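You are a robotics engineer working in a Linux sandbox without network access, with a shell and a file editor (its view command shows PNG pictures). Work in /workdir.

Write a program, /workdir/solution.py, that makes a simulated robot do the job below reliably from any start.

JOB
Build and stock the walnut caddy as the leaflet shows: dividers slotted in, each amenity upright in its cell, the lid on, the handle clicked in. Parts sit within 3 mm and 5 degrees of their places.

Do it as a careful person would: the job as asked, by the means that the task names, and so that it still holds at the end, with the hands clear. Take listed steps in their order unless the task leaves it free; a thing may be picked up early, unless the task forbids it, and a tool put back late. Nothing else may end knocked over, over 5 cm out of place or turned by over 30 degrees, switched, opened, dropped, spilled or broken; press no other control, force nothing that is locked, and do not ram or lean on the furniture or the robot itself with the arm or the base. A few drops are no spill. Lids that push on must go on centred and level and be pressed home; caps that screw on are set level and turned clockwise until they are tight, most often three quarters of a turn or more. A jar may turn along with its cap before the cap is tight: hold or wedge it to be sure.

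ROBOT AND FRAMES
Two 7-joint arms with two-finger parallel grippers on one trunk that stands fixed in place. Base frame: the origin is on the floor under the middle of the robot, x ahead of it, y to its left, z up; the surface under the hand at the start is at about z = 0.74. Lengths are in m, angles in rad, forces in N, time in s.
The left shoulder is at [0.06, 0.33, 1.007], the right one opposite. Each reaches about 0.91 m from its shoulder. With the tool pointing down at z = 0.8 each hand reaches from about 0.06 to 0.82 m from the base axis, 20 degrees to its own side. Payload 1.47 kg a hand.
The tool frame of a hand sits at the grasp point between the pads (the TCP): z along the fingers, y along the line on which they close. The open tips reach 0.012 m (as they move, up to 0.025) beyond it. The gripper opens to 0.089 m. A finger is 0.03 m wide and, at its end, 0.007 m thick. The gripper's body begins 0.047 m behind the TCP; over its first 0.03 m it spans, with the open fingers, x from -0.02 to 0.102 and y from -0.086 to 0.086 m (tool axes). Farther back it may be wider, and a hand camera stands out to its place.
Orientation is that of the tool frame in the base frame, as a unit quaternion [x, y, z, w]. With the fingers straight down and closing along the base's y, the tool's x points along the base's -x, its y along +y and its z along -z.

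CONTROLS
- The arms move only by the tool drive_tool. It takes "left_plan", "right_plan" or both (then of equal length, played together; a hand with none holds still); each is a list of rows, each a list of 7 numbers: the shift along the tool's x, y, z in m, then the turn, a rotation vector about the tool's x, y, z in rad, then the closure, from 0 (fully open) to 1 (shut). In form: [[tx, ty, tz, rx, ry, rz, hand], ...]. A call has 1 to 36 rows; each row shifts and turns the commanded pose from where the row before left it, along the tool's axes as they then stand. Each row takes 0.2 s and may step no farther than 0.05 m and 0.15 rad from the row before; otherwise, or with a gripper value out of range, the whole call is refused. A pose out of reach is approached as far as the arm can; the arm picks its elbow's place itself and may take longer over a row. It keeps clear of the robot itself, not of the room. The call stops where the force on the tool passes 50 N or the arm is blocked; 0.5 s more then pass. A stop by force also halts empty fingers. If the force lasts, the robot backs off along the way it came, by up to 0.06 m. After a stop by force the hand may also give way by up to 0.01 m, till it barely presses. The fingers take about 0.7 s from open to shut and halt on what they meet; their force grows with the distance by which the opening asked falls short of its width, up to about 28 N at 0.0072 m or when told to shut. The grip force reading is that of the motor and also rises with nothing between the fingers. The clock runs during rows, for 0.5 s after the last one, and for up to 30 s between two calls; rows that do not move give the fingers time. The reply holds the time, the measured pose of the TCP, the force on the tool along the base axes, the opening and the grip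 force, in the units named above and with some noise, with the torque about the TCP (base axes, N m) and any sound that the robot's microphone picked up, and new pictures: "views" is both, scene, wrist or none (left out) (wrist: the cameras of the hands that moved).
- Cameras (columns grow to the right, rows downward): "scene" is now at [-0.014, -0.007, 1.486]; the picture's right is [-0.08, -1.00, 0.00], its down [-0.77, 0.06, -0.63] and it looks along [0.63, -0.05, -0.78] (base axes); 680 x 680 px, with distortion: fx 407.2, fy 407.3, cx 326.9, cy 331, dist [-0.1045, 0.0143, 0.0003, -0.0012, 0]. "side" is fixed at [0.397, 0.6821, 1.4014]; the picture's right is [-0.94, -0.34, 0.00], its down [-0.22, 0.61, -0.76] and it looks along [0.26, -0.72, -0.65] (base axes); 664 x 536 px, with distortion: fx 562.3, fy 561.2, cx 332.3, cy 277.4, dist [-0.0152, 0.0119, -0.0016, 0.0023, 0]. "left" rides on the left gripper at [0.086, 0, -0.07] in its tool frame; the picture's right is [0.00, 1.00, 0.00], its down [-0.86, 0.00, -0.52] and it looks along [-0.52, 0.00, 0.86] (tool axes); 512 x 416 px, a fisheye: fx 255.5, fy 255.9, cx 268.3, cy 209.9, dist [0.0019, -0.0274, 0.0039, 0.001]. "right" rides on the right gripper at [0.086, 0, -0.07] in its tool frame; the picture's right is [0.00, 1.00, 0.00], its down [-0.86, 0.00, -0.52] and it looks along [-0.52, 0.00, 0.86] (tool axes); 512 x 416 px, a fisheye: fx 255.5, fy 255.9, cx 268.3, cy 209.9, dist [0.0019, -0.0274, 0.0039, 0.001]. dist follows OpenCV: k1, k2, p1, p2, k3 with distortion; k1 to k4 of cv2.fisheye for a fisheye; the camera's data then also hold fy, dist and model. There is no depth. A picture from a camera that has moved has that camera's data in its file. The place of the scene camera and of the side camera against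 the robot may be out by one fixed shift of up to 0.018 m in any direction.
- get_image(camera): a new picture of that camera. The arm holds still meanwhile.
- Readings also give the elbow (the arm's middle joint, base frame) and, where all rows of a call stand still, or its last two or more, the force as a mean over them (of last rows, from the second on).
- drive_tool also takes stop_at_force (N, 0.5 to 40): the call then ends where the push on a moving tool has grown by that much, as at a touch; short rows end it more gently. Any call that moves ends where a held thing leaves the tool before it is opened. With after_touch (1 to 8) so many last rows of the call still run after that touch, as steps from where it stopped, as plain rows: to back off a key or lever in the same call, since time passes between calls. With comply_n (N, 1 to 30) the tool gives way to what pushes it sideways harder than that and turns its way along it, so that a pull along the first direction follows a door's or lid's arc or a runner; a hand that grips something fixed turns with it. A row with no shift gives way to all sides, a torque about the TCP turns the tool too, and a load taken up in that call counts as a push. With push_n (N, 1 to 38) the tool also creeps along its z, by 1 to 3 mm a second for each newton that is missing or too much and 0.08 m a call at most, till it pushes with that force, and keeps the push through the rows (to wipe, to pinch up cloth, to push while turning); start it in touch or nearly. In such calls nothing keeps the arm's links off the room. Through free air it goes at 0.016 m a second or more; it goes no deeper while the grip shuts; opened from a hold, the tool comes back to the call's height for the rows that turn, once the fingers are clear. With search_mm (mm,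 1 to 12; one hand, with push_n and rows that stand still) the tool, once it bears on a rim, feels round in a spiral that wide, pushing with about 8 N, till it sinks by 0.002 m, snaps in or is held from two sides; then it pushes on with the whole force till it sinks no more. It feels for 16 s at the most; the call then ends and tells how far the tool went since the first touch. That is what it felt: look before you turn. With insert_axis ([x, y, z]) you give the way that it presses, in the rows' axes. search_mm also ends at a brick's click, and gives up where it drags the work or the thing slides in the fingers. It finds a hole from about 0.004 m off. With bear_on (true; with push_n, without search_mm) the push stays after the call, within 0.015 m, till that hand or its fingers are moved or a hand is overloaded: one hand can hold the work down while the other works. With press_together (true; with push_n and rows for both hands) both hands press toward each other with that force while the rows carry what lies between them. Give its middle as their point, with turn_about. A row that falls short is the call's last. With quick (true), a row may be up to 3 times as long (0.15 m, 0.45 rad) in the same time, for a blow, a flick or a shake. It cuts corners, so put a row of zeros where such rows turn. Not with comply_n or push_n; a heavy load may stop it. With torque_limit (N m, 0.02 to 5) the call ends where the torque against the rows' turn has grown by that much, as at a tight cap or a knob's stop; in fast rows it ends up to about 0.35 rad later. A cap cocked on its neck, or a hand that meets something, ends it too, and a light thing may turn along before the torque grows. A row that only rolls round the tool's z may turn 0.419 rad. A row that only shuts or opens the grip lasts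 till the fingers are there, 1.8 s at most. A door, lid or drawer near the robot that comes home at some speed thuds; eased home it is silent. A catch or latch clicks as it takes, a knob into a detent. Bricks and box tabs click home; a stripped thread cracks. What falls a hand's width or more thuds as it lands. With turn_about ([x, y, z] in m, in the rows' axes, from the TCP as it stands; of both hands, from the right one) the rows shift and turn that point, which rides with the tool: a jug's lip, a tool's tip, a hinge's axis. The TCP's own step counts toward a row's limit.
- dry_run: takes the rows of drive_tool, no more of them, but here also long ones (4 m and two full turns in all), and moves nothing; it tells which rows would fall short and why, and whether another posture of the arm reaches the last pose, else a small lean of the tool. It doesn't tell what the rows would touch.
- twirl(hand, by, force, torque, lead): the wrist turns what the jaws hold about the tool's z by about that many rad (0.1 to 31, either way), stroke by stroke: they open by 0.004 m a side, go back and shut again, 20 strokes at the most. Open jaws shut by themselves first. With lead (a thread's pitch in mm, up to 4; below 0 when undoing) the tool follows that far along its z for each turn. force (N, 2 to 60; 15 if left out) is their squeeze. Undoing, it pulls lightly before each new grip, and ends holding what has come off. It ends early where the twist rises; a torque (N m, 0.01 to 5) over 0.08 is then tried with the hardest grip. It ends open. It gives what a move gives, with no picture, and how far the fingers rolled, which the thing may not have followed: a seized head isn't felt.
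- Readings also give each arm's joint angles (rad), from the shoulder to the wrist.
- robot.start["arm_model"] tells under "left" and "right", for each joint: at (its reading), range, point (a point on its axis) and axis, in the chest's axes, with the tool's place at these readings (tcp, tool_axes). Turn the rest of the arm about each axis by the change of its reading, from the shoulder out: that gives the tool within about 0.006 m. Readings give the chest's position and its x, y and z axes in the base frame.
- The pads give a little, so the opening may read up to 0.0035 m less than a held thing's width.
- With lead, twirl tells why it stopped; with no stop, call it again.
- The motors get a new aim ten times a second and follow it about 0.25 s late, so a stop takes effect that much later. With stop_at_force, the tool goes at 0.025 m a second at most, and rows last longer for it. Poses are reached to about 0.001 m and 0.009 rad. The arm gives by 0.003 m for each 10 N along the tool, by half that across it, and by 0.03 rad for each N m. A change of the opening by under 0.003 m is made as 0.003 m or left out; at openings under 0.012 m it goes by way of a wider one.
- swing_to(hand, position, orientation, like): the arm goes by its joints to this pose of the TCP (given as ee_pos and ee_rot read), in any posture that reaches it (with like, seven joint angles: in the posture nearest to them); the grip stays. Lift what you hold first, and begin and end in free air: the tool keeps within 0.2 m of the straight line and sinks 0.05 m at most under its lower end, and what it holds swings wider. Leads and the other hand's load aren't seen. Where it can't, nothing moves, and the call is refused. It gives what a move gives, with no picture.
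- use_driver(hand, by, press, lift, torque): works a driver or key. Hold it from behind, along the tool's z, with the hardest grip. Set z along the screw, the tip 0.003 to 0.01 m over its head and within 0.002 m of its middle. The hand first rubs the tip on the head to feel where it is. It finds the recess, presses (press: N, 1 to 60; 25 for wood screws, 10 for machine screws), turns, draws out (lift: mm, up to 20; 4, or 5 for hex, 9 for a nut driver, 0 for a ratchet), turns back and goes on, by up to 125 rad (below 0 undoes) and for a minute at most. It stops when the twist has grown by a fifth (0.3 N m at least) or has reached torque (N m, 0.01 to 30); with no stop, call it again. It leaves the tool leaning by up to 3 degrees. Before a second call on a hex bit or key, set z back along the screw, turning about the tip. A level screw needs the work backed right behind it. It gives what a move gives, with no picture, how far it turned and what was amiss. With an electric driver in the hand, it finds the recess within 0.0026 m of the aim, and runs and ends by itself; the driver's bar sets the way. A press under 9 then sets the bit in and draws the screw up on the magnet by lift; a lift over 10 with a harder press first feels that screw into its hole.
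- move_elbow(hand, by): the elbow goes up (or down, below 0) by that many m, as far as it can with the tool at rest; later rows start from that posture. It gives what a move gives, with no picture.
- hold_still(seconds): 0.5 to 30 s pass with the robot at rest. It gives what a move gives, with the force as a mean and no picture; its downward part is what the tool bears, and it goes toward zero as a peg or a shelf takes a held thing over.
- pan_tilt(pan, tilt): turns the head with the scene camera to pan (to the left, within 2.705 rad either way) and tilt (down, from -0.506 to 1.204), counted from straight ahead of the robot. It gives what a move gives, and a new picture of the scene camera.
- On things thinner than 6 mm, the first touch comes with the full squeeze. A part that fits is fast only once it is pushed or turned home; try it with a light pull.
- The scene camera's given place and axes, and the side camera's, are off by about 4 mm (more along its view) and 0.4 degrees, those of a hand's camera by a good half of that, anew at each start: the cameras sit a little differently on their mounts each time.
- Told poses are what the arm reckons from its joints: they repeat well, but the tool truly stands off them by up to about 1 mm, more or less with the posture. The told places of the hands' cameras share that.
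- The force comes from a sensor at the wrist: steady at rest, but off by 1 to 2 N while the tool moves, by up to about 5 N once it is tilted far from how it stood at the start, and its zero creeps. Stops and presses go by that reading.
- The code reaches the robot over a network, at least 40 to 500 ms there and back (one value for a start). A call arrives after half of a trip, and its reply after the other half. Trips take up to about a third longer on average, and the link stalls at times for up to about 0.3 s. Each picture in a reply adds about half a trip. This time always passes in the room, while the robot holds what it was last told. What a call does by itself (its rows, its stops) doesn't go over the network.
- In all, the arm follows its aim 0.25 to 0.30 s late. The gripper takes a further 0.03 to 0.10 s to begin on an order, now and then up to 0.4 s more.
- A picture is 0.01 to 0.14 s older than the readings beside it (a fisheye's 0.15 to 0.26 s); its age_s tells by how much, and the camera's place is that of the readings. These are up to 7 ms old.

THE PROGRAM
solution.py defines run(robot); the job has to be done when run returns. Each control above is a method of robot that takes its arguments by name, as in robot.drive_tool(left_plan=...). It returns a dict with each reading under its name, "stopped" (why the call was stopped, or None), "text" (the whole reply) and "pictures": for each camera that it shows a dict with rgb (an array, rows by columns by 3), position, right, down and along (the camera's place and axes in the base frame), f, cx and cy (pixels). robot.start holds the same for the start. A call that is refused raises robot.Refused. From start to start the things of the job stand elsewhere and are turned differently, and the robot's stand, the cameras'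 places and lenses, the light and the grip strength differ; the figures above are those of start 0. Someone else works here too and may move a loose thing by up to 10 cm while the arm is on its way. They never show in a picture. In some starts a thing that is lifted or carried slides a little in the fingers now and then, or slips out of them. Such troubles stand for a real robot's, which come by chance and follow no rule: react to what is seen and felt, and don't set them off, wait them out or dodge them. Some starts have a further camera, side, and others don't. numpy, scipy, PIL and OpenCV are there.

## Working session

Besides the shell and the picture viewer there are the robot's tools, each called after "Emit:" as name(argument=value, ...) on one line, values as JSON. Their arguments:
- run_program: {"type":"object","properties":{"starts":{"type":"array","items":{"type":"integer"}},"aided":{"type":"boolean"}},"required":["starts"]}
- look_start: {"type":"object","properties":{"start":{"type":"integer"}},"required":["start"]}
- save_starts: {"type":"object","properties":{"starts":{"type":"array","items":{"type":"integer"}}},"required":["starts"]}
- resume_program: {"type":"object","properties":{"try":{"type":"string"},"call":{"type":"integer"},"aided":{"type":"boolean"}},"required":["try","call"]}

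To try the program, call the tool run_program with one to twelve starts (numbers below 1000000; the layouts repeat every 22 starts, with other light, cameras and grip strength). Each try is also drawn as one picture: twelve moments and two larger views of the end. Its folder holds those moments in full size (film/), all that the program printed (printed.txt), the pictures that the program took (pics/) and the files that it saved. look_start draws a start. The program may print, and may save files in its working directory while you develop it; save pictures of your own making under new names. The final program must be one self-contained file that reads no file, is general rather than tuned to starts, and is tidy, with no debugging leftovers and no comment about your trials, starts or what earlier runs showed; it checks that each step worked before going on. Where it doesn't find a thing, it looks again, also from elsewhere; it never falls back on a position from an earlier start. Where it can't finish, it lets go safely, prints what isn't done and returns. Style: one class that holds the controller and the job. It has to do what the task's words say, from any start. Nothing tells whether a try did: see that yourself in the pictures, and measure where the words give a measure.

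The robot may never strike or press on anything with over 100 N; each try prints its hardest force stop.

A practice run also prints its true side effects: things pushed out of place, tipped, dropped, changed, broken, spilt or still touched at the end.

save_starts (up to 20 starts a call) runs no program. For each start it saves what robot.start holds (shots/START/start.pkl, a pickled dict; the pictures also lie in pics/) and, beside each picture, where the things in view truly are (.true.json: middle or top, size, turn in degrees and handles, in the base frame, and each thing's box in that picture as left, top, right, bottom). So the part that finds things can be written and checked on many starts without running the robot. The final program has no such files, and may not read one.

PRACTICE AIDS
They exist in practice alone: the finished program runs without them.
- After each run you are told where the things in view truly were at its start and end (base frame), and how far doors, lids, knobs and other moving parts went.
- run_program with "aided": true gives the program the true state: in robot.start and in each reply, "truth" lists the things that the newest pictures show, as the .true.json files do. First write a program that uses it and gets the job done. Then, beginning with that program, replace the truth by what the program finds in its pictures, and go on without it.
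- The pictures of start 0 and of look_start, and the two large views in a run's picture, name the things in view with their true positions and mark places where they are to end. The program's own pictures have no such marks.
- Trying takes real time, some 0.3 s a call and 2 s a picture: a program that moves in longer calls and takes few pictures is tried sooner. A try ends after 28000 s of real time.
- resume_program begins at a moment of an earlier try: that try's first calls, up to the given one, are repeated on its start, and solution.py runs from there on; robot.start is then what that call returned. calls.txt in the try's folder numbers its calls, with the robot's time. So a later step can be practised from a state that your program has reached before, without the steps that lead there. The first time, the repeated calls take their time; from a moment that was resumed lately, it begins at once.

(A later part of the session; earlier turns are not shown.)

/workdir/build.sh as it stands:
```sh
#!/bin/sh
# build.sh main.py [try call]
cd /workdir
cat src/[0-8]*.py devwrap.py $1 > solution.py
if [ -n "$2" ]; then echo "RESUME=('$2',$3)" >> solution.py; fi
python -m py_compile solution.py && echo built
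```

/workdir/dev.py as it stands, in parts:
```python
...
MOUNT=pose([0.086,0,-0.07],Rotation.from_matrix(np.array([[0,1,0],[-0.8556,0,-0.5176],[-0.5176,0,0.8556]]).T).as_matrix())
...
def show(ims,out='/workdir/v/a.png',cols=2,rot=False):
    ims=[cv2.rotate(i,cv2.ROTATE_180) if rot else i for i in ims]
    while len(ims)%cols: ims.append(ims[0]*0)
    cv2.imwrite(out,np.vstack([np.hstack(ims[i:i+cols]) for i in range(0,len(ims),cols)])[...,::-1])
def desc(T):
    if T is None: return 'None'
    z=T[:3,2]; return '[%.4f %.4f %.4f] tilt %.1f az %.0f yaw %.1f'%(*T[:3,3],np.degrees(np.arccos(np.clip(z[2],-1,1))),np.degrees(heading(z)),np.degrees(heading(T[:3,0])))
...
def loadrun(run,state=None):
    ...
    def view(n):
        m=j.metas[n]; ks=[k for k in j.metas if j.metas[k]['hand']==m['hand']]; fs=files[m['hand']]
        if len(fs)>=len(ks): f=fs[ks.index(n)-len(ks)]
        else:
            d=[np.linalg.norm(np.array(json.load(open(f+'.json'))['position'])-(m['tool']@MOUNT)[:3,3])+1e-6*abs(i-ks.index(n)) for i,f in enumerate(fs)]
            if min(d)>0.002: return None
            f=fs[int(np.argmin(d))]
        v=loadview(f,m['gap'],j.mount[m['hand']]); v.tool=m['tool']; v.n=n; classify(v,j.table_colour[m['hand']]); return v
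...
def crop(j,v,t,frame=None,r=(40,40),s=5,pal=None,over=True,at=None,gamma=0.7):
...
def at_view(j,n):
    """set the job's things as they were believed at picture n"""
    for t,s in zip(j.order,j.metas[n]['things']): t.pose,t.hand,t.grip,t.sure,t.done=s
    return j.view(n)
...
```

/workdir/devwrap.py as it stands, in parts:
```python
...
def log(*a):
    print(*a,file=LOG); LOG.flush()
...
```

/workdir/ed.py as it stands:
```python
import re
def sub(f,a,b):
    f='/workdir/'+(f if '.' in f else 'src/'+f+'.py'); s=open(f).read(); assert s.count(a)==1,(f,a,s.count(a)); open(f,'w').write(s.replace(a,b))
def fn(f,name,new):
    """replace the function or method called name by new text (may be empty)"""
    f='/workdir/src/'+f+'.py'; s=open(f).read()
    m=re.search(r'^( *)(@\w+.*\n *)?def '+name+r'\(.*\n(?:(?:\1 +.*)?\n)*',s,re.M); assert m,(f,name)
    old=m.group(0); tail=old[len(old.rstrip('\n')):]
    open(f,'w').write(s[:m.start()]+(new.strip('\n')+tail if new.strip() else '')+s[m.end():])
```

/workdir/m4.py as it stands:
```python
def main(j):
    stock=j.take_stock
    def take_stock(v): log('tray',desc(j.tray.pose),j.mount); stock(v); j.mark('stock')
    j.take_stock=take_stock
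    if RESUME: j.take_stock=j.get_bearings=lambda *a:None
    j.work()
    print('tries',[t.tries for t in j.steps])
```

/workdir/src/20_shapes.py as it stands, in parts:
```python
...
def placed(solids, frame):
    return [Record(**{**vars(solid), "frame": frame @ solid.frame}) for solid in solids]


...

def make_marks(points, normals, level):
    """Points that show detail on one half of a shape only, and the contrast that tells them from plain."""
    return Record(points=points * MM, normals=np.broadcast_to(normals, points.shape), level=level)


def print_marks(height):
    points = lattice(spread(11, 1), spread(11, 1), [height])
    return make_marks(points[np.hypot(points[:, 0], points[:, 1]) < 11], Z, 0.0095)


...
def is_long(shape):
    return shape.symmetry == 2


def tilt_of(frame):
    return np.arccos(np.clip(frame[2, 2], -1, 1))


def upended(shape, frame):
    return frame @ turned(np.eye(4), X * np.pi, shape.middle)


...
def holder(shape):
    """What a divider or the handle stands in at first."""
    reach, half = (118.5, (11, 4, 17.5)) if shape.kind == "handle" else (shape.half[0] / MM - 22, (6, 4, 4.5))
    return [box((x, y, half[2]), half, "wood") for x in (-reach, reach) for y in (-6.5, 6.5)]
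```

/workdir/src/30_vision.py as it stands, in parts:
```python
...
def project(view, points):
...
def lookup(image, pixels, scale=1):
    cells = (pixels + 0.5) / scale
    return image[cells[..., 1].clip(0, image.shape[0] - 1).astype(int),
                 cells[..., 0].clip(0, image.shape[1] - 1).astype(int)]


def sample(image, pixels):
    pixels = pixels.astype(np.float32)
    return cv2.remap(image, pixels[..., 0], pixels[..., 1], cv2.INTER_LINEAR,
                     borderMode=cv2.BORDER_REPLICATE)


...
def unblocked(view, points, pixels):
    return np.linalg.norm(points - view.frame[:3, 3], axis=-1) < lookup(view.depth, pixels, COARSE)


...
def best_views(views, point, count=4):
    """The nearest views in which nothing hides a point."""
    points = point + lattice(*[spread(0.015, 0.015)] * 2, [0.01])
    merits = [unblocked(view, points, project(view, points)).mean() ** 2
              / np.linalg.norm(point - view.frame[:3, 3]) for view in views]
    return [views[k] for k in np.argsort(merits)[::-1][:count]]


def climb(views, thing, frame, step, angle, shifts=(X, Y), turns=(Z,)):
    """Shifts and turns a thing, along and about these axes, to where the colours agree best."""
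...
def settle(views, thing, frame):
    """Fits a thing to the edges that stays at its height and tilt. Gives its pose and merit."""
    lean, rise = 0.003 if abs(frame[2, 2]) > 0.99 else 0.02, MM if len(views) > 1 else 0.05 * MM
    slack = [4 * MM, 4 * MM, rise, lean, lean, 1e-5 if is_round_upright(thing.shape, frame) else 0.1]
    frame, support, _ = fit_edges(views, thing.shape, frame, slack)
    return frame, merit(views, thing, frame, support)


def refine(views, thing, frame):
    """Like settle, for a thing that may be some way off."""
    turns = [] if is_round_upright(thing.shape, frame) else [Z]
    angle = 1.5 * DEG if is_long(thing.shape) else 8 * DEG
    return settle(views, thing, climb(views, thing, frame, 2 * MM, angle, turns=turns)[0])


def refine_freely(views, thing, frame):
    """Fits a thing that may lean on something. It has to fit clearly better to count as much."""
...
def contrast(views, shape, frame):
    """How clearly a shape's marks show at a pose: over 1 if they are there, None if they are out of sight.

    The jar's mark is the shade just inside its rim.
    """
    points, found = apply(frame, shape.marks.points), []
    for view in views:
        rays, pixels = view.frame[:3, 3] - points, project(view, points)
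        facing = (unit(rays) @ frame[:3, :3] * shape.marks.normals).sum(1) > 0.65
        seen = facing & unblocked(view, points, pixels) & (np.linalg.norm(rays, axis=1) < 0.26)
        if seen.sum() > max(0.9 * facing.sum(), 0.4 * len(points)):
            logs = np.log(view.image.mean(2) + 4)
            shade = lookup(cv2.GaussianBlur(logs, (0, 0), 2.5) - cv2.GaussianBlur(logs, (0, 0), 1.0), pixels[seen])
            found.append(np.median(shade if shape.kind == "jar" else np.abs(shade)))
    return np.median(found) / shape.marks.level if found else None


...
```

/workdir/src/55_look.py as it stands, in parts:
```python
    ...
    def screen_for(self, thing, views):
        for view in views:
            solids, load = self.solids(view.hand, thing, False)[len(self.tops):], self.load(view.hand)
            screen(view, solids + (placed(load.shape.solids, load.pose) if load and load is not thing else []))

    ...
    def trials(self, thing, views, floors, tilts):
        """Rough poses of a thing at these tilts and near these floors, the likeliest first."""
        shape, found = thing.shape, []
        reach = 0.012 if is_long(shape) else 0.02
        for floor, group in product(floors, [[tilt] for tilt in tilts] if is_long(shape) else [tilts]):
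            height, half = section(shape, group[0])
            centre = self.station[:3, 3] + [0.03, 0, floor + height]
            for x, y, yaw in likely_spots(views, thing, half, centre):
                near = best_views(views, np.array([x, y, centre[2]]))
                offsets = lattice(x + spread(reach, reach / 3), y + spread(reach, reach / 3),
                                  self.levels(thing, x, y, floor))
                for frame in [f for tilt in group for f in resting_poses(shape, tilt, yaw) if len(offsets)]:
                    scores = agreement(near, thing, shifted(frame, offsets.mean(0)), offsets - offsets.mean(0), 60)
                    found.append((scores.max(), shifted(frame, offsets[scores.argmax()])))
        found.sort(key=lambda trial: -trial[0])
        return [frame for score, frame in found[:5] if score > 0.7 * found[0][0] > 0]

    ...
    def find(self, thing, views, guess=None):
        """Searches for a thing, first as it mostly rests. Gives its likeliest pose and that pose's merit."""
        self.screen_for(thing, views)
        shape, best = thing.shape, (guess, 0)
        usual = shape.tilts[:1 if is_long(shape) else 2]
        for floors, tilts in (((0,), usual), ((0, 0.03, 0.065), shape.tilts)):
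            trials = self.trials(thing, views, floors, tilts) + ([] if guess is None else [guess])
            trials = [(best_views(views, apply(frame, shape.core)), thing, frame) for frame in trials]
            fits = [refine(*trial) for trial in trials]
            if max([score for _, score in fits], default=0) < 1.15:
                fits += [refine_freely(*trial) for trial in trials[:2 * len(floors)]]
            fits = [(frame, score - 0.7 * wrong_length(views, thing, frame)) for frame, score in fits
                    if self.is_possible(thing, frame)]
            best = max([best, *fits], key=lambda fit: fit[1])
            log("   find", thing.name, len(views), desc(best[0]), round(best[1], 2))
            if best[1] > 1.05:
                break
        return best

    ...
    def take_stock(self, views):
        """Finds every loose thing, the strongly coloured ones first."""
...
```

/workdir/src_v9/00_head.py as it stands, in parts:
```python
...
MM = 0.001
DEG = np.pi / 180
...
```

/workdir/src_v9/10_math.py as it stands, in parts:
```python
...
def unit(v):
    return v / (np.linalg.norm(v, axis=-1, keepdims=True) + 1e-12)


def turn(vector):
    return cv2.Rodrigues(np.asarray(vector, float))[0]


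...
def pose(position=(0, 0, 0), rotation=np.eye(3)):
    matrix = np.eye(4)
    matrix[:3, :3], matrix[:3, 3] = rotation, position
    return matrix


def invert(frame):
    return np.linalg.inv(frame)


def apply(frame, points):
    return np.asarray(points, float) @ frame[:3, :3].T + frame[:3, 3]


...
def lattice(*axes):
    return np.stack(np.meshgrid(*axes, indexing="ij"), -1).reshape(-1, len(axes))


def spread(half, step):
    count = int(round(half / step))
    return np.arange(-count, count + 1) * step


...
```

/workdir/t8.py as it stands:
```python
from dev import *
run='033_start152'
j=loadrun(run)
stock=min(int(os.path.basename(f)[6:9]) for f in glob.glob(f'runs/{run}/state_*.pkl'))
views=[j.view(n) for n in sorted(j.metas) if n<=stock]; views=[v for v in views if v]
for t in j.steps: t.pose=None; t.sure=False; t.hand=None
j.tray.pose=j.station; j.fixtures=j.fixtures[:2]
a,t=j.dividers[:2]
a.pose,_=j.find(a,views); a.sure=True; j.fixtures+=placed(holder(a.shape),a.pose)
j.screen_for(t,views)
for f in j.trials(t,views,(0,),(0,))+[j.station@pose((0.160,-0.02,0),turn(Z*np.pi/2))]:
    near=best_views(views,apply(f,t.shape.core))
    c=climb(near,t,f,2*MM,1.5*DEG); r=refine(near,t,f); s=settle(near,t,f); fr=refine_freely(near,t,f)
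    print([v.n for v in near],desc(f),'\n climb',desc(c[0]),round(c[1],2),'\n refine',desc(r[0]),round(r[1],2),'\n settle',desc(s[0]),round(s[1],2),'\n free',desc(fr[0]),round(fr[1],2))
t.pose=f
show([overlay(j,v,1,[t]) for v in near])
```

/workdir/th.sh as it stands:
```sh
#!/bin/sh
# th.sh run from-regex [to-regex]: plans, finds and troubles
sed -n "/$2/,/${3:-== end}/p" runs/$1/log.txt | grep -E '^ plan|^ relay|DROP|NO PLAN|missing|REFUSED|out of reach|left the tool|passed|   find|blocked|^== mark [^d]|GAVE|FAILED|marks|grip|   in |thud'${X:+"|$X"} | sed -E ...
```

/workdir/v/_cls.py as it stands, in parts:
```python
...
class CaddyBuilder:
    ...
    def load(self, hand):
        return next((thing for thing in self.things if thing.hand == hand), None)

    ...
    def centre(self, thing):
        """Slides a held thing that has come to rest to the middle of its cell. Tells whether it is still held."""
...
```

```bash
cd /workdir && cat ev.sh; ./ev.sh 033_start143 033_start144 033_start145 033_start146 033_start147 033_start148 033_start149 033_start150 033_start151 033_start153 | cut -c1-170 | head -70
```

```text
#!/bin/sh
# events of the steps that were not plain
for r in "$@"; do echo == $r; sed -n '/mark stock/,$p' runs/$r/log.txt | grep -E '^ plan|^ relay|DROP|NO PLAN|missing|REFUSED|out of reach|left the tool|passed|   find|blocked|^== mark [^d]|^== end|GAVE|marks.* [0-9.]+ [0-9.]+$' | sed -E 's/ az -?[0-9]+//; s/e\[[^]]*\]//; s/F \[.*gap/gap/; s/ \(sl.*//; s/long divider/LD/; s/short divider/SD/; s/0\.([0-9]{3})[0-9]/.\1/g; s/(marks [0-9.]{4})[0-9]* ([0-9.]{4})[0-9]*/\1 \2/; s/^ +//' | awk '/^== (mark [^d]|end)/{if(n>1)print b; b="";n=0;next}{b=b substr($0,1,100) "; "; n++}'; done
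== 033_start143
find shoe sponge 3 [.642 -.292 .751] tilt 0.1 yaw -15.9 1.16; plan LD home r; 
plan lid aside r; plan lid aside l; plan lid aside r; find lid 3 [.292 .065 .740] tilt 0.0 yaw -0.0 1.25; plan lid home l; 
== 033_start144
find cream jar 3 [.513 -.379 .759] tilt 89.5 yaw -85.6 1.16; marks .640 3.19; find face scrub 3 [.425 -.281 .757] tilt 87.6 yaw -176.5 1.31; marks 3.27 1.17; plan LD home
plan hair balm home r; #236 t574 drive r [.705, -.128, .897]  gap 0.0 22.4 stopped in row 5 (right hand): the held thing le; find hair balm 3 [.703 -.128 .752] tilt 0.0 y
plan hand cream aside r; plan hand cream home l; #308 t750 drive l [.398, .049, .877]  gap 0.0 22.8 stopped in row 4 (left hand): the held thing left; find hand cream 3 [
plan sewing kit home r; find sewing kit 3 [.641 -.252 .751] tilt 0.1 yaw -11.7 1.31; plan sewing kit home r; 
plan cream jar aside r; plan cream jar home l; 
plan face scrub aside r; plan face scrub aside l; plan face scrub home r; 
== 033_start145
find face scrub 3 [.554 -.373 .759] tilt 87.1 yaw -83.5 1.11; plan LD home l; #82 t206 drive l [.679, .035, .836]  gap 0.0 23.0 stopped in row 5 (left hand): the held thi
plan shaving foam home r; #392 t930 drive r [.649, -.127, .874]  gap .032 0.0 stopped in row 5 (right hand): the held thing le; find shaving foam 3 [.651 -.128 .750] tilt
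plan face scrub aside r; plan face scrub home l; 
== 033_start146
plan mouth rinse home r; plan mouth rinse nudge l; plan mouth rinse nudge l; 
plan hand cream aside r; plan hand cream home l; 
== 033_start147
find cream jar 3 [.547 -.198 .752] tilt 0.1 yaw 0.0 1.15; plan LD home l; 
plan SD home l; #118 t267 drive l [.654, .305, .832]  gap 0.0 22.6 stopped in row 5 (left hand): the held thing left; find SD 3 [.654 .305 .752] tilt 0.1 yaw -0.0 1.25; m
plan mouth rinse aside r; plan mouth rinse home l; #219 t517 drive l [.430, .087, .878]  gap 0.0 22.7 stopped in row 3 (left hand): the held thing left; find mouth rinse 
plan body butter home l; #394 t897 drive l [.448, -.138, 0.881]  gap 0.0 22.6 stopped in row 9 (left hand): the held thing le; find body butter 3 [.506 -.148 .776] tilt 6
== 033_start148
find face scrub 3 [.433 -.266 .757] tilt 88.7 yaw -179.4 1.28; marks 3.07 1.10; plan LD home l; 
plan LD home l; plan LD home l; 
plan sewing kit aside r; plan mouth rinse aside r; plan mouth rinse home l; 
plan cream jar home l; find cream jar 3 [.374 -.049 .739] tilt 0.0 yaw 0.0 1.2; plan cream jar home r; 
plan face scrub aside r; plan face scrub aside l; plan face scrub home l; 
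plan foot soak home r; plan foot soak nudge l; 
plan lid aside l; plan lid aside l; plan lid home r; plan lid home l; find lid 3 [.462 .233 .752] tilt 0.0 yaw -0.0 1.21; plan lid home l; 
== 033_start149
find shoe sponge 3 [.855 -.303 .757] tilt 89.8 yaw 47.9 1.24; find body butter 3 [.503 -.383 .759] tilt 86.5 yaw -83.3 DOWN 1.18; marks .404 2.22; plan LD home l; 
plan shoe sponge aside r; plan shoe sponge home l; plan shoe sponge aside r; plan shoe sponge aside r; plan shoe sponge home r; 
plan body butter aside r; plan body butter home l; 
plan lid aside l; plan lid home r; 
== 033_start150
find cream jar 3 [.505 -.368 .758] tilt 89.4 yaw -86.2 1.13; marks .476 1.73; plan LD home l; 
plan mouth rinse aside r; plan mouth rinse home l; 
plan cream jar aside r; plan cream jar home l; 
== 033_start151
find shoe sponge 3 [.674 -.156 .751] tilt 0.1 yaw 8.5 1.11; find cream jar 3 [.410 -.124 .740] tilt 0.1 yaw 0.0 1.09; find face scrub 3 [.428 -.225 .756] tilt 87.1 yaw 17
plan mouth rinse home r; plan mouth rinse nudge l; 
plan hand cream aside r; plan hand cream home l; 
plan face scrub aside r; plan face scrub aside l; plan face scrub home r; 
== 033_start153
find face scrub 3 [.426 -.074 .757] tilt 88.4 yaw 178.4 1.29; marks 3.14 .850; plan LD home l; 
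plan hand cream home r; #250 t580 drive r [.740, -.153, .900]  gap 0.0 22.2 stopped in row 5 (right hand): the held thing le; find hand cream 3 [.744 -.153 .752] tilt 0.0
plan face scrub aside r; plan face scrub home r; 
```

```bash
cd /workdir && python t8.py | head -12; cat > t7.py <<'E'
from dev import *
import dev
dev.log=lambda *a:None
bv=dev.best_views; N=int(os.environ.get('NV',4))
dev.best_views=lambda v,p:bv(v,p,N)
for run in sys.argv[1:]:
    run='033_start'+run
    j=loadrun(run); t0=time.time()
    stock=min(int(os.path.basename(f)[6:9]) for f in glob.glob(f'runs/{run}/state_*.pkl'))
    views=[j.view(n) for n in sorted(j.metas) if n<=stock]; views=[v for v in views if v]
    for t in j.steps: t.pose=None; t.sure=False; t.hand=None
    j.tray.pose=j.station; j.fixtures=j.fixtures[:2]
    j.steps=j.dividers+[j.handle]; j.take_stock(views)
    print(run,' '.join('%s t%.1f'%((apply(invert(j.station),t.pose[:3,3])/MM).round().astype(int),tilt_of(t.pose)/DEG)+'?'*(not t.sure) for t in j.steps),round(time.time()-t0),flush=True)
E
(NV=9 timeout 500 python t7.py 142 143 144 145 146 147 > v/o1.txt &) ; NV=9 timeout 520 python t7.py 152 148 149 150 151 153; sleep 15; cat v/o1.txt
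```

```text
   find long divider 22 [0.6802 -0.0155 0.7524] tilt 0.1 az -113 yaw 90.0 1.16
[55, 51, 39, 31] [0.7131 -0.0123 0.7613] tilt 0.0 az 0 yaw 90.0 
 climb [0.7141 -0.0123 0.7613] tilt 0.0 az 0 yaw 89.3 0.66 
 refine [0.7151 -0.0149 0.7570] tilt 0.1 az -67 yaw 90.0 1.1 
 settle [0.7149 -0.0140 0.7574] tilt 0.1 az -70 yaw 90.0 1.09 
 free [0.7151 -0.0153 0.7530] tilt 5.2 az -1 yaw 90.1 1.1
[53, 37, 29, 25] [0.6201 0.2067 0.7518] tilt 0.0 az 0 yaw 0.0 
 climb [0.6261 0.2067 0.7518] tilt 0.0 az 0 yaw 0.0 0.67 
 refine [0.6311 0.2052 0.7519] tilt 0.0 az -48 yaw 0.0 1.11 
 settle [0.6203 0.2056 0.7514] tilt 0.1 az -9 yaw 0.1 1.04 
 free [0.6311 0.2052 0.7519] tilt 0.3 az -70 yaw 0.1 1.03
[18, 45, 20, 43] [0.5881 0.2957 0.7518] tilt 0.0 az 0 yaw 0.0 
033_start152 [122 -20   1] t0.1 [160 -20   0] t0.1 [ 47 200   0] t0.1 [ 47 245   0] t0.1 [ 46 289   0] t3.3 [198 180   0] t0.1 45
033_start148 [122 -21   1] t0.1 [160 -21   1] t0.1 [ 47 199   1] t0.1 [ 47 244   1] t0.0 [ 47 290   0] t2.7 [197 179   1] t0.1 71
033_start149 [122 -19   1] t0.1 [160 -19   1] t0.1 [ 47 201   1] t0.2 [ 46 246   1] t0.1 [ 46 292   0] t2.5 [197 181   1] t0.3 70
033_start150 [122 -20   0] t0.1 [160 -20   0] t0.0 [ 47 201   0] t0.2 [ 47 246   1] t0.1 [ 47 292  -1] t2.6 [197 180   1] t0.3 68
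033_start151 [121 -21   0] t0.1 [160 -21   0] t0.2 [ 46 199   1] t0.0 [ 46 244   1] t0.1 [ 46 290   0] t2.1 [197 179   0] t0.1 77
033_start153 [122 -21   0] t0.1 [160 -21   0] t0.1 [ 47 199   0] t0.0 [ 47 244   0] t0.1 [ 46 289   0] t1.7 [197 179   0] t0.0 62
033_start142 [122 -20   1] t0.1 [158 -20   3] t0.1 [ 47 201   1] t0.2 [ 47 245   1] t0.1 [ 47 290   0] t0.0 [197 180   1] t0.2 67
033_start143 [122 -20   0] t0.1 [160 -19   0] t0.1 [ 47 200   1] t0.1 [ 46 245   1] t0.1 [ 46 290   0] t0.9 [197 180   1] t0.1 44
033_start144 [122 -20   0] t0.1 [160 -19   0] t0.1 [ 46 201   0] t0.1 [ 46 245   0] t0.0 [ 46 290   0] t0.0 [197 180   0] t0.2 46
033_start145 [122 -20   0] t0.1 [160 -20   1] t0.1 [ 47 200   0] t0.0 [ 47 245   1] t0.1 [ 47 290   0] t0.0 [197 180   0] t0.1 41
033_start146 [122 -21   1] t0.1 [160 -20   0] t0.1 [ 47 200   0] t0.1 [ 47 245   0] t0.1 [ 47 290  -1] t0.4 [197 179   0] t0.1 61
033_start147 [122 -19   0] t0.0 [160 -19   0] t0.1 [ 47 201   0] t0.1 [ 46 246   0] t0.1 [ 46 291  -1] t1.5 [198 180  -1] t0.1 70
```

```bash
cd /workdir && cat > t8.py <<'E'
from dev import *
run='033_start148'
j=loadrun(run)
stock=min(int(os.path.basename(f)[6:9]) for f in glob.glob(f'runs/{run}/state_*.pkl'))
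views=[j.view(n) for n in sorted(j.metas) if n<=stock]; views=[v for v in views if v]
for t in j.steps: t.pose=None; t.sure=False; t.hand=None
j.tray.pose=j.station; j.fixtures=j.fixtures[:2]
true=[j.station@pose((x,-0.02,0),turn(Z*np.pi/2)) for x in (0.122,0.160)]+[j.station@pose((0.047,y,0)) for y in (0.2,0.245,0.29)]
for a,f in zip(j.dividers[:4],true): a.pose=f; a.sure=True; j.fixtures+=placed(holder(a.shape),a.pose)
t=j.dividers[4]
j.screen_for(t,views)
for f in j.trials(t,views,(0,),(0,))[:2]+[true[4]]:
    near=best_views(views,apply(f,t.shape.core),9)
    c=climb(near,t,f,2*MM,1.5*DEG); r=refine(near,t,f); s=settle(near,t,f); fr=refine_freely(near,t,f)
    print([v.n for v in near],desc(f),'\n climb',desc(c[0]),round(c[1],2),'\n refine',desc(r[0]),round(r[1],2),'\n settle',desc(s[0]),round(s[1],2),'\n free',desc(fr[0]),round(fr[1],2))
t.pose=f
show([crop(j,v,t,r=(90,70),s=3) for v in near[:6]],cols=3)
E
python t8.py
```

```text
[16, 27, 23, 43, 33, 29, 41, 18, 13] [0.6063 0.3429 0.7514] tilt 0.0 az 0 yaw 0.0 
 climb [0.6063 0.3449 0.7514] tilt 0.0 az 0 yaw 0.0 0.78 
 refine [0.6054 0.3437 0.7517] tilt 0.1 az 0 yaw -0.2 1.18 
 settle [0.6054 0.3437 0.7517] tilt 0.1 az 0 yaw -0.2 1.18 
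 free [0.6054 0.3451 0.7518] tilt 2.8 az -83 yaw -0.1 1.12
[16, 27, 23, 43, 33, 29, 41, 18, 13] [0.6053 0.3449 0.7514] tilt 0.0 az 141 yaw -0.0 
 climb [0.6063 0.3449 0.7514] tilt 0.0 az 141 yaw -0.0 0.79 
 refine [0.6054 0.3437 0.7517] tilt 0.1 az 1 yaw -0.2 1.18 
 settle [0.6054 0.3437 0.7517] tilt 0.1 az 0 yaw -0.2 1.18 
 free [0.6054 0.3448 0.7518] tilt 2.2 az -83 yaw -0.2 1.12
```

```bash
cd /workdir && grep -n "best_views" src/*.py && python - <<'E'
from ed import *
fn('30_vision','best_views','''def best_views(views, shape, point):
    """The nearest views in which nothing hides a point. A long, thin shape needs more of them."""
    points = point + lattice(*[spread(0.015, 0.015)] * 2, [0.01])
    merits = [unblocked(view, points, project(view, points)).mean() ** 2
              / np.linalg.norm(point - view.frame[:3, 3]) for view in views]
    return [views[k] for k in np.argsort(merits)[::-1][:9 if is_long(shape) else 4]]
''')
sub('55_look','near = best_views(views, np.array([x, y, centre[2]]))','near = best_views(views, shape, np.array([x, y, centre[2]]))')
sub('55_look','(best_views(views, apply(frame, shape.core)), thing, frame)','(best_views(views, shape, apply(frame, shape.core)), thing, frame)')
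E
N=70 X="track|   load|misfit" W=150 ./th.sh 033_start149 "mark sewing kit" "mark shoe sponge"; N=50 X="track|   load|misfit" W=150 ./th.sh 033_start148 "mark foot soak" "mark lid" | grep -v "track [^l]\|misfit [^l]\|^marks"
```

```text
src/30_vision.py:208:def best_views(views, point, count=4):
src/55_look.py:150:                near = best_views(views, np.array([x, y, centre[2]]))
src/55_look.py:173:            trials = [(best_views(views, apply(frame, shape.core)), thing, frame) for frame in trials]
== mark sewing kit call 305 t668 cpu 141
misfit shoe sponge 462.4 91.2
plan shoe sponge aside r (sl45 w3.5 r5.0)>(sl45 w3.1 r19.1) c3.0 g22
track shoe sponge [.854 -.302 .757] tilt 89.7 yaw 35.8 0.71 moved [-0.7 1.1 0.1]
marks None None
grip .035 8.1 [-0.2 0.1 0.8] [-.276 .465 .211]
load right 1 shift [-0.2 0.4 1. ] turn [-0.1 -0.4 0.1] [0.85 0.81]
in [0. 0. 0.] [-0.5 0. 0.7]
track shoe sponge [.319 .049 .739] tilt 0.1 yaw -119.9 1.01 moved [ 0. -0.5 -0. ]
marks None None
marks .945415 None
misfit shoe sponge 240.5 29.7
plan shoe sponge home l (sl0 w1.9 r30.0)>(sl0 w2.0 r1.9) c0.1 g22
track shoe sponge [.320 .051 .739] tilt 0.1 yaw -119.6 0.99 moved [ 1. 2. -0.]
marks .8102086 None
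misfit shoe sponge 240.1 179.9
plan shoe sponge aside r (sl45 w1.9 r21.2)>(sl45 w2.0 r5.0) c2.9 g22
track shoe sponge [.321 .049 .805] tilt 0.1 yaw -119.5 DOWN 1.1 moved [ 1.2 -1.8 0. ]
marks None None
grip .035 8.2 [-0.5 0.4 0.3] [-.278 -.222 .547]
load right 1 shift [-0.3 0.6 0.3] turn [ 0. -0.1 0. ] [0.85 0.85]
in [0. 0. 0.] [ 0.5 1.1 -1.3]
track shoe sponge [.320 -.032 .757] tilt 89.9 yaw 17.5 0.79 moved [ 0.3 -0.4 -0. ]
marks None None
misfit shoe sponge 253.3 90.1
plan shoe sponge aside r (sl35 w2.7 r4.9)>(sl55 w2.9 r26.7) c3.0 g22
track shoe sponge [.320 -.033 .757] tilt 89.7 yaw 77.5 1.09 moved [ 0.1 -1. 0.1]
marks 15.97 None
grip .035 5.8 [-0.4 -0.8 -0.2] [ .468 -.335 -.144]
load right 1 shift [-0.6 0.5 1.2] turn [0. 2.6 0.1] [0.83 0.81]
in [0. 0. 0.] [-0. 0.5 -0.3]
track shoe sponge [.351 .050 .739] tilt 0.4 yaw -120.4 0.85 moved [ 1.2 0.3 -0. ]
marks 12.25 None
misfit shoe sponge 209.2 30.2
plan shoe sponge home r (sl0 w1.5 r30.0)>(sl0 w2.3 r1.9) c0.3 g22
track shoe sponge [.350 .050 .739] tilt 0.3 yaw -119.5 0.73 moved [-0.3 -0.7 -0. ]
marks 5.13 None
grip .035 8.7 [-0.8 0.2 -0.2] [-.195 -.476 -.143]
load right 1 shift [-0.2 -0.1 1.1] turn [ 0.3 1.6 -0.1] [0.67 0.6 ]
in [0. 0. 0.] [ 0.2 0.4 -0.3]
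track shoe sponge [.558 .083 .761] tilt 0.3 yaw -89.3 0.71 moved [ 0.4 1.5 -0. ]
marks 14.56 None
misfit shoe sponge 1.9 1.0
== mark shoe sponge call 376 t816 cpu 149
== mark foot soak call 457 t1130 cpu 196
misfit lid 250.8 55.1
misfit lid 250.5 55.1
plan lid aside l (sl20 w2.2 r7.5)>(sl20 w2.3 r9.0) c1.9 g22
track lid [.459 .238 .762] tilt 54.6 yaw -58.6 0.99 moved [ 0.2 6.1 -0.1]
misfit lid 256.5 54.6
```

```bash
cd /workdir && ls -d runs/0[23]* | sed 's/_.*//' | uniq -c | tr '\n' ' '; cat > mk.py <<'E'
import glob,re,collections,numpy as np,sys
D=collections.defaultdict(list); P=collections.defaultdict(list)
for f in sorted(glob.glob('runs/0[23]*/log.txt')):
    if int(f[5:8])<int(sys.argv[1]): continue
    name=None
    for l in open(f):
        m=re.match(r'\s+(?:track|find) ([a-z ]+?) [\d\[]',l)
        if m: name=m.group(1)
        m=re.match(r'\s+marks (\S+) (\S+)',l)
        if m and '033_start152' not in f:
            v=[float(x) for x in m.groups() if x!='None']
            if len(v)==2: P[name].append((round(min(v),2),round(max(v),1)))
            D[name]+=v
np.set_printoptions(precision=2,suppress=True,linewidth=200)
for n,v in D.items():
    v=np.sort(v); print(n,len(v),'low',v[:14],'pct5/50',np.percentile(v,[5,50]),'\n     pairs',sorted(P[n])[-8:])
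E
python mk.py 22
```

```text
      6 runs/020       8 runs/021       1 runs/022       6 runs/023      12 runs/024      11 runs/025       4 runs/026       3 runs/027      12 runs/028       3 runs/029       1 runs/030       4 runs/031       1 runs/032      12 runs/033 long divider 38 low [0.28 0.31 0.31 0.32 0.32 0.34 0.34 0.35 0.35 0.39 0.59 0.87 0.97 1.11] pct5/50 [0.31 2.52] 
     pairs [(0.39, 4.8), (0.59, 12.9), (0.87, 11.2), (0.97, 5.4), (1.11, 4.5), (1.24, 4.4), (1.42, 1.5), (2.04, 2.2)]
shoe sponge 345 low [ 0.68  0.72  0.81  0.95  4.88  5.14  9.41 10.03 10.91 11.43 11.67 11.81 11.97 12.25] pct5/50 [12.66 16.33] 
     pairs []
sewing kit 301 low [2.38 2.43 2.45 2.58 2.64 3.   3.29 3.45 3.59 3.63 3.68 3.7  3.73 3.77] pct5/50 [3.82 6.53] 
     pairs []
cotton buds 354 low [0.62 0.68 0.74 0.99 5.5  5.68 5.95 5.99 6.02 6.18 6.27 6.33 6.33 6.34] pct5/50 [6.48 7.75] 
     pairs [(0.62, 5.5), (0.68, 6.0), (0.74, 5.9), (0.99, 6.5)]
shaving foam 342 low [0.57 0.76 0.82 1.78 1.78 2.29 2.36 2.42 2.49 2.51 2.59 2.68 2.7  2.72] pct5/50 [2.74 3.49] 
     pairs [(0.57, 3.4), (0.76, 3.2), (0.82, 3.6)]
cream jar 230 low [0.27 0.48 0.58 0.61 0.64 0.78 0.79 1.74 1.92 1.96 2.13 2.57 2.7  2.72] pct5/50 [2.63 4.16] 
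     pairs [(0.27, 3.9), (0.48, 1.7), (0.58, 2.0), (0.61, 3.1), (0.64, 3.2), (0.78, 3.0), (0.79, 3.2)]
face scrub 361 low [0.46 0.51 0.55 0.64 0.65 0.69 0.75 0.8  0.83 0.85 0.92 0.92 0.92 0.97] pct5/50 [1.12 3.85] 
     pairs [(1.01, 3.1), (1.1, 2.7), (1.11, 3.1), (1.12, 3.1), (1.17, 3.3), (1.18, 3.9), (1.26, 3.0), (1.35, 3.2)]
body butter 342 low [0.4  0.44 0.46 0.47 0.49 0.51 0.59 0.85 1.08 1.08 1.11 1.24 1.24 1.28] pct5/50 [1.46 2.52] 
     pairs [(0.46, 2.1), (0.47, 2.5), (0.49, 2.4), (0.51, 2.4), (0.59, 2.1), (0.85, 2.1), (1.11, 2.1), (1.28, 3.0)]
foot soak 328 low [1.57 1.58 1.58 1.72 1.72 1.72 1.73 1.76 1.76 1.82 1.85 1.87 1.87 1.9 ] pct5/50 [1.92 2.8 ] 
     pairs []
short divider 59 low [0.18 0.21 0.22 0.22 0.23 0.23 0.24 0.25 0.25 0.3  0.35 0.39 0.4  0.42] pct5/50 [0.22 1.51] 
     pairs [(0.66, 1.8), (0.7, 2.1), (0.72, 1.6), (0.75, 1.7), (0.83, 2.4), (1.06, 3.3), (1.23, 2.5), (1.51, 4.0)]
```

```bash
cd /workdir && for r in runs/02[0-7]* runs/033*; do echo -n "$(basename $r):$(ls $r/pics 2>/dev/null| wc -l) "; done; echo; cat > mk2.py <<'E'
from dev import *
import dev
dev.log=lambda *a:None
out=[]
for run in sys.argv[2:]:
    run=os.path.basename(run)
    if not os.path.exists(f'runs/{run}/metas.pkl') or run=='033_start152' or len(glob.glob(f'runs/{run}/pics/*'))<60: continue
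    j=loadrun(run); ns=sorted(j.metas)
    for a,n in enumerate(ns[:-1]):
        v=None
        for k,t in enumerate(j.order):
            if t.shape.kind not in ('pot','carton'): continue
            now=j.metas[n]['things'][k]
            if now[1]: continue
            nxt=next((j.metas[m]['things'][k] for m in ns[a+1:] if j.metas[m]['things'][k][3]),None)
            if nxt is None: continue
            P=now[0] if nxt[1] else nxt[0]
            if P is None or (not now[3] and now[0] is not None and np.linalg.norm((now[0]-P)[:3,3])>0.08): continue
            if now[4] and (n+k)%3: continue
            eye=(j.metas[n]['tool']@MOUNT)[:3,3]
            for top,F in ((1,P),(0,upended(t.shape,P))):
                c=apply(F,t.shape.marks.points.mean(0)); ray=eye-c
                if np.linalg.norm(ray)>0.26 or unit(ray)@F[:3,2]<0.65: continue
                if top and not now[3] and tilt_of(P)<0.3 and (n+k)%2: continue
                if v is None:
                    v=at_view(j,n)
                    if v is None: break
                j.screen_for(t,[v]); val=contrast([v],t.shape,F)
                if val is None: continue
                u=project(v,c); o=np.round(u).astype(int)-48
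                crop_=cv2.getRectSubPix(v.rgb,(97,97),tuple(map(float,o+48)))
                grid=apply(F,lattice(spread(18,1),spread(18,1),[t.shape.marks.points[0,2]/MM])*MM)
                out.append(dict(run=run,n=n,name=t.name,top=top,val=val,d=np.linalg.norm(ray),cos=unit(ray)@F[:3,2],tilt=tilt_of(F),crop=crop_,px=np.float32(project(v,grid)-o)))
    print(run,len(out),end='; ',flush=True)
pickle.dump(out,open(sys.argv[1],'wb'))
E
(timeout 570 python mk2.py v/mk_a.pkl runs/033* runs/023* > v/o1.txt 2>&1 &); timeout 570 python mk2.py v/mk_b.pkl runs/024* runs/025*; cat v/o1.txt
```

```text
020_start45:0 020_start56:0 020_start57:0 020_start58:0 020_start61:0 020_start63:0 021_start44:0 021_start46:0 021_start47:0 021_start48:0 021_start49:0 021_start50:0 021_start51:0 021_start52:0 022_start48:0 023_start66:0 023_start67:0 023_start68:0 023_start69:0 023_start78:0 023_start80:0 024_start100:0 024_start103:0 024_start104:0 024_start106:0 024_start108:0 024_start109:0 024_start91:0 024_start93:0 024_start94:0 024_start95:0 024_start96:0 024_start98:0 025_start110:0 025_start111:0 025_start112:0 025_start114:0 025_start119:0 025_start121:0 025_start123:0 025_start124:0 025_start126:0 025_start127:0 025_start129:0 026_start67:374 026_start69:458 026_start78:392 026_start80:362 027_start108:382 027_start119:334 027_start69:366 033_start142:212 033_start143:250 033_start144:302 033_start145:274 033_start146:218 033_start147:252 033_start148:300 033_start149:294 033_start150:232 033_start151:260 033_start152:662 033_start153:228 
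```

```bash
cd /workdir && timeout 570 python mk2.py v/mk_b.pkl runs/026* runs/027* runs/029* runs/031*; sleep 20; cat v/o1.txt; cat > mk3.py <<'E'
from dev import *
D=pickle.load(open('v/mk_a.pkl','rb'))+pickle.load(open('v/mk_b.pkl','rb'))
print(len(D),sum(d['top'] for d in D))
def tile(d):
    im=sample(np.float32(d['crop']),d['px'].reshape(37,37,2)); im=np.uint8(255*(im/255)**0.7)
    im=cv2.resize(im,(148,148),interpolation=cv2.INTER_CUBIC); cv2.putText(im,'%d %.2f d%.0f'%(d['top'],d['val'],d['d']*100),(2,12),0,0.45,(255,255,0),1); return im
lo=sorted([d for d in D if d['top']],key=lambda d:d['val'])[:30]; hi=sorted([d for d in D if not d['top']],key=lambda d:-d['val'])[:30]
show([tile(d) for d in lo+hi],cols=10)
E
python mk3.py
```

```text
026_start67 138; 026_start69 250; 026_start78 391; 026_start80 491; 027_start108 723; 027_start119 863; 027_start69 1019; 029_start130 1099; 029_start138 1176; 029_start141 1195; 031_start124 1202; 031_start130 1212; 031_start138 1232; 031_start141 1247; 033_start142 67; 033_start143 164; 033_start144 275; 033_start145 354; 033_start146 411; 033_start147 478; 033_start148 580; 033_start149 673; 033_start150 752; 033_start151 842; 033_start153 916; 2163 2147
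```

View /workdir/v/a.png

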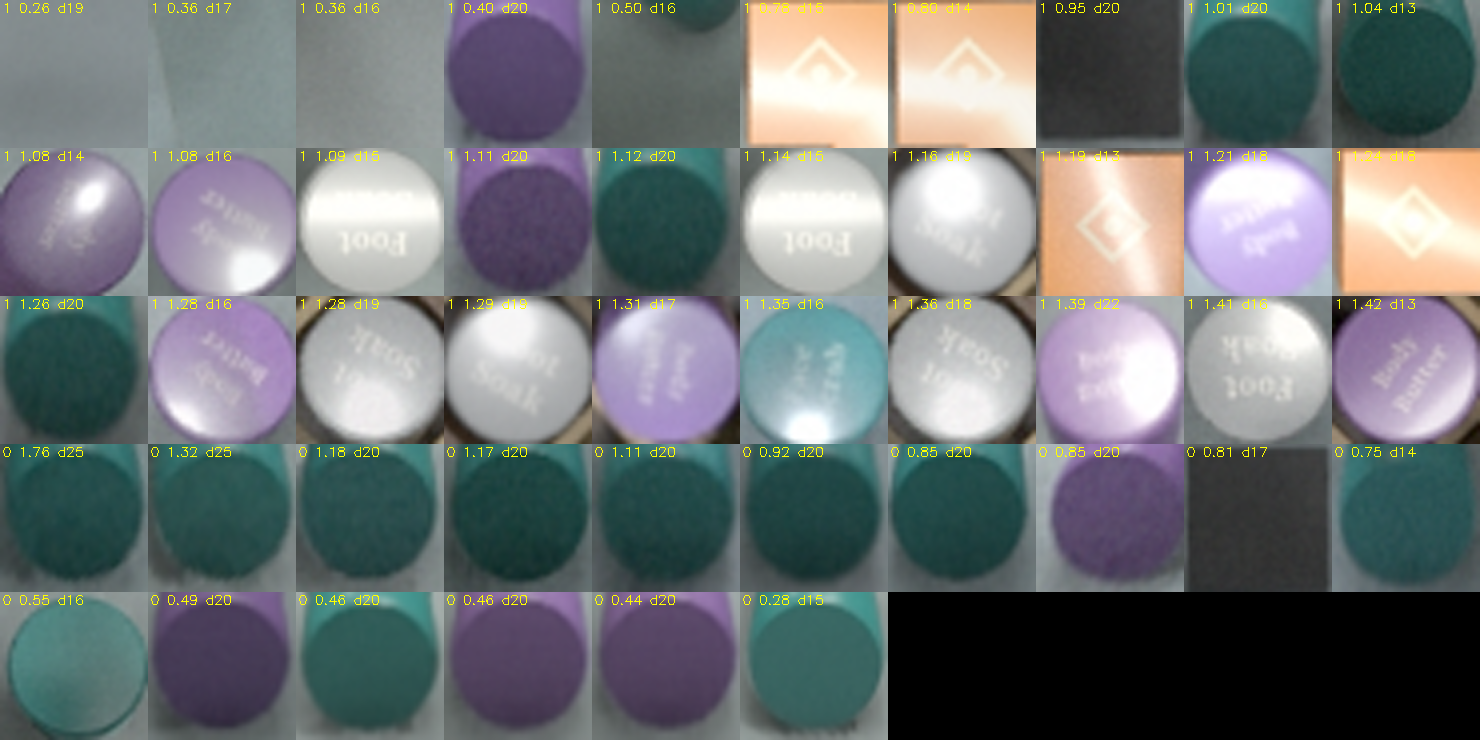

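```bash
cd /workdir && cat >> mk3.py <<'E'
for k in (0,1,2,4,3,7,8,9,13,14,20): lo[k]['top']=0
g=lattice(spread(18,1),spread(18,1)); inner=np.hypot(*g.T)<11
for off in (4,40,80,160,400,5000):
    for d in D:
        im=cv2.GaussianBlur(np.float32(d['crop']),(0,0),0.6).mean(2); L=np.log(im+off)*(100+off)
        d['f']=np.median(np.abs(lookup(cv2.GaussianBlur(L,(0,0),2.5)-cv2.GaussianBlur(L,(0,0),1.0),d['px'][inner])))
    print(off,'plain',np.sort([d['f'] for d in D if not d['top']])[::-1][:6].round(2),'print',np.sort([d['f'] for d in D if d['top']])[:10].round(2))
    if off==400: show([tile({**d,'val':d['f']}) for d in sorted([d for d in D if d['top']],key=lambda d:d['f'])[:20]+sorted([d for d in D if not d['top']],key=lambda d:-d['f'])[:10]],cols=10)
E
python mk3.py
```

```text
2163 2147
4 plain [1.74 1.32 1.24 1.17 1.16 1.11] print [0.77 0.78 1.06 1.07 1.07 1.13 1.14 1.17 1.19 1.23]
40 plain [1.25 0.99 0.89 0.85 0.8  0.74] print [0.8  0.9  0.9  1.1  1.18 1.27 1.29 1.31 1.36 1.38]
80 plain [1.04 0.85 0.79 0.71 0.67 0.66] print [0.61 1.01 1.01 1.2  1.26 1.42 1.44 1.47 1.47 1.51]
160 plain [0.88 0.75 0.7  0.62 0.62 0.56] print [0.49 1.16 1.16 1.27 1.36 1.52 1.54 1.56 1.56 1.58]
400 plain [0.76 0.67 0.64 0.57 0.53 0.47] print [0.4  1.36 1.37 1.39 1.4  1.4  1.44 1.46 1.48 1.49]
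5000 plain [0.65 0.61 0.59 0.54 0.47 0.42] print [0.34 1.26 1.27 1.31 1.32 1.36 1.36 1.41 1.43 1.43]
```

```bash
cd /workdir && python - <<'E'
from ed import *
fn('20_shapes','make_marks','''def make_marks(points, normals, level, haze=4):
    """Points that show detail on one half of a shape only, and the contrast that tells them from plain.

    haze is a brightness added before the contrast is taken; much of it keeps down the grain of dark faces.
    """
    return Record(points=points * MM, normals=np.broadcast_to(normals, points.shape), level=level, haze=haze)
''')
sub('20_shapes','< 11], Z, 0.0095)','< 11], Z, 0.0022, haze=400)')
sub('30_vision','logs = np.log(view.image.mean(2) + 4)','logs = np.log(view.image.mean(2) + shape.marks.haze)')
E
df -h /workdir | tail -1; rm -rf runs/02[6-9]*/pics runs/03[012]*/pics; ./build.sh m4.py
```

```text
/dev/vda        252G  5.3G   76G   7% /
built
```

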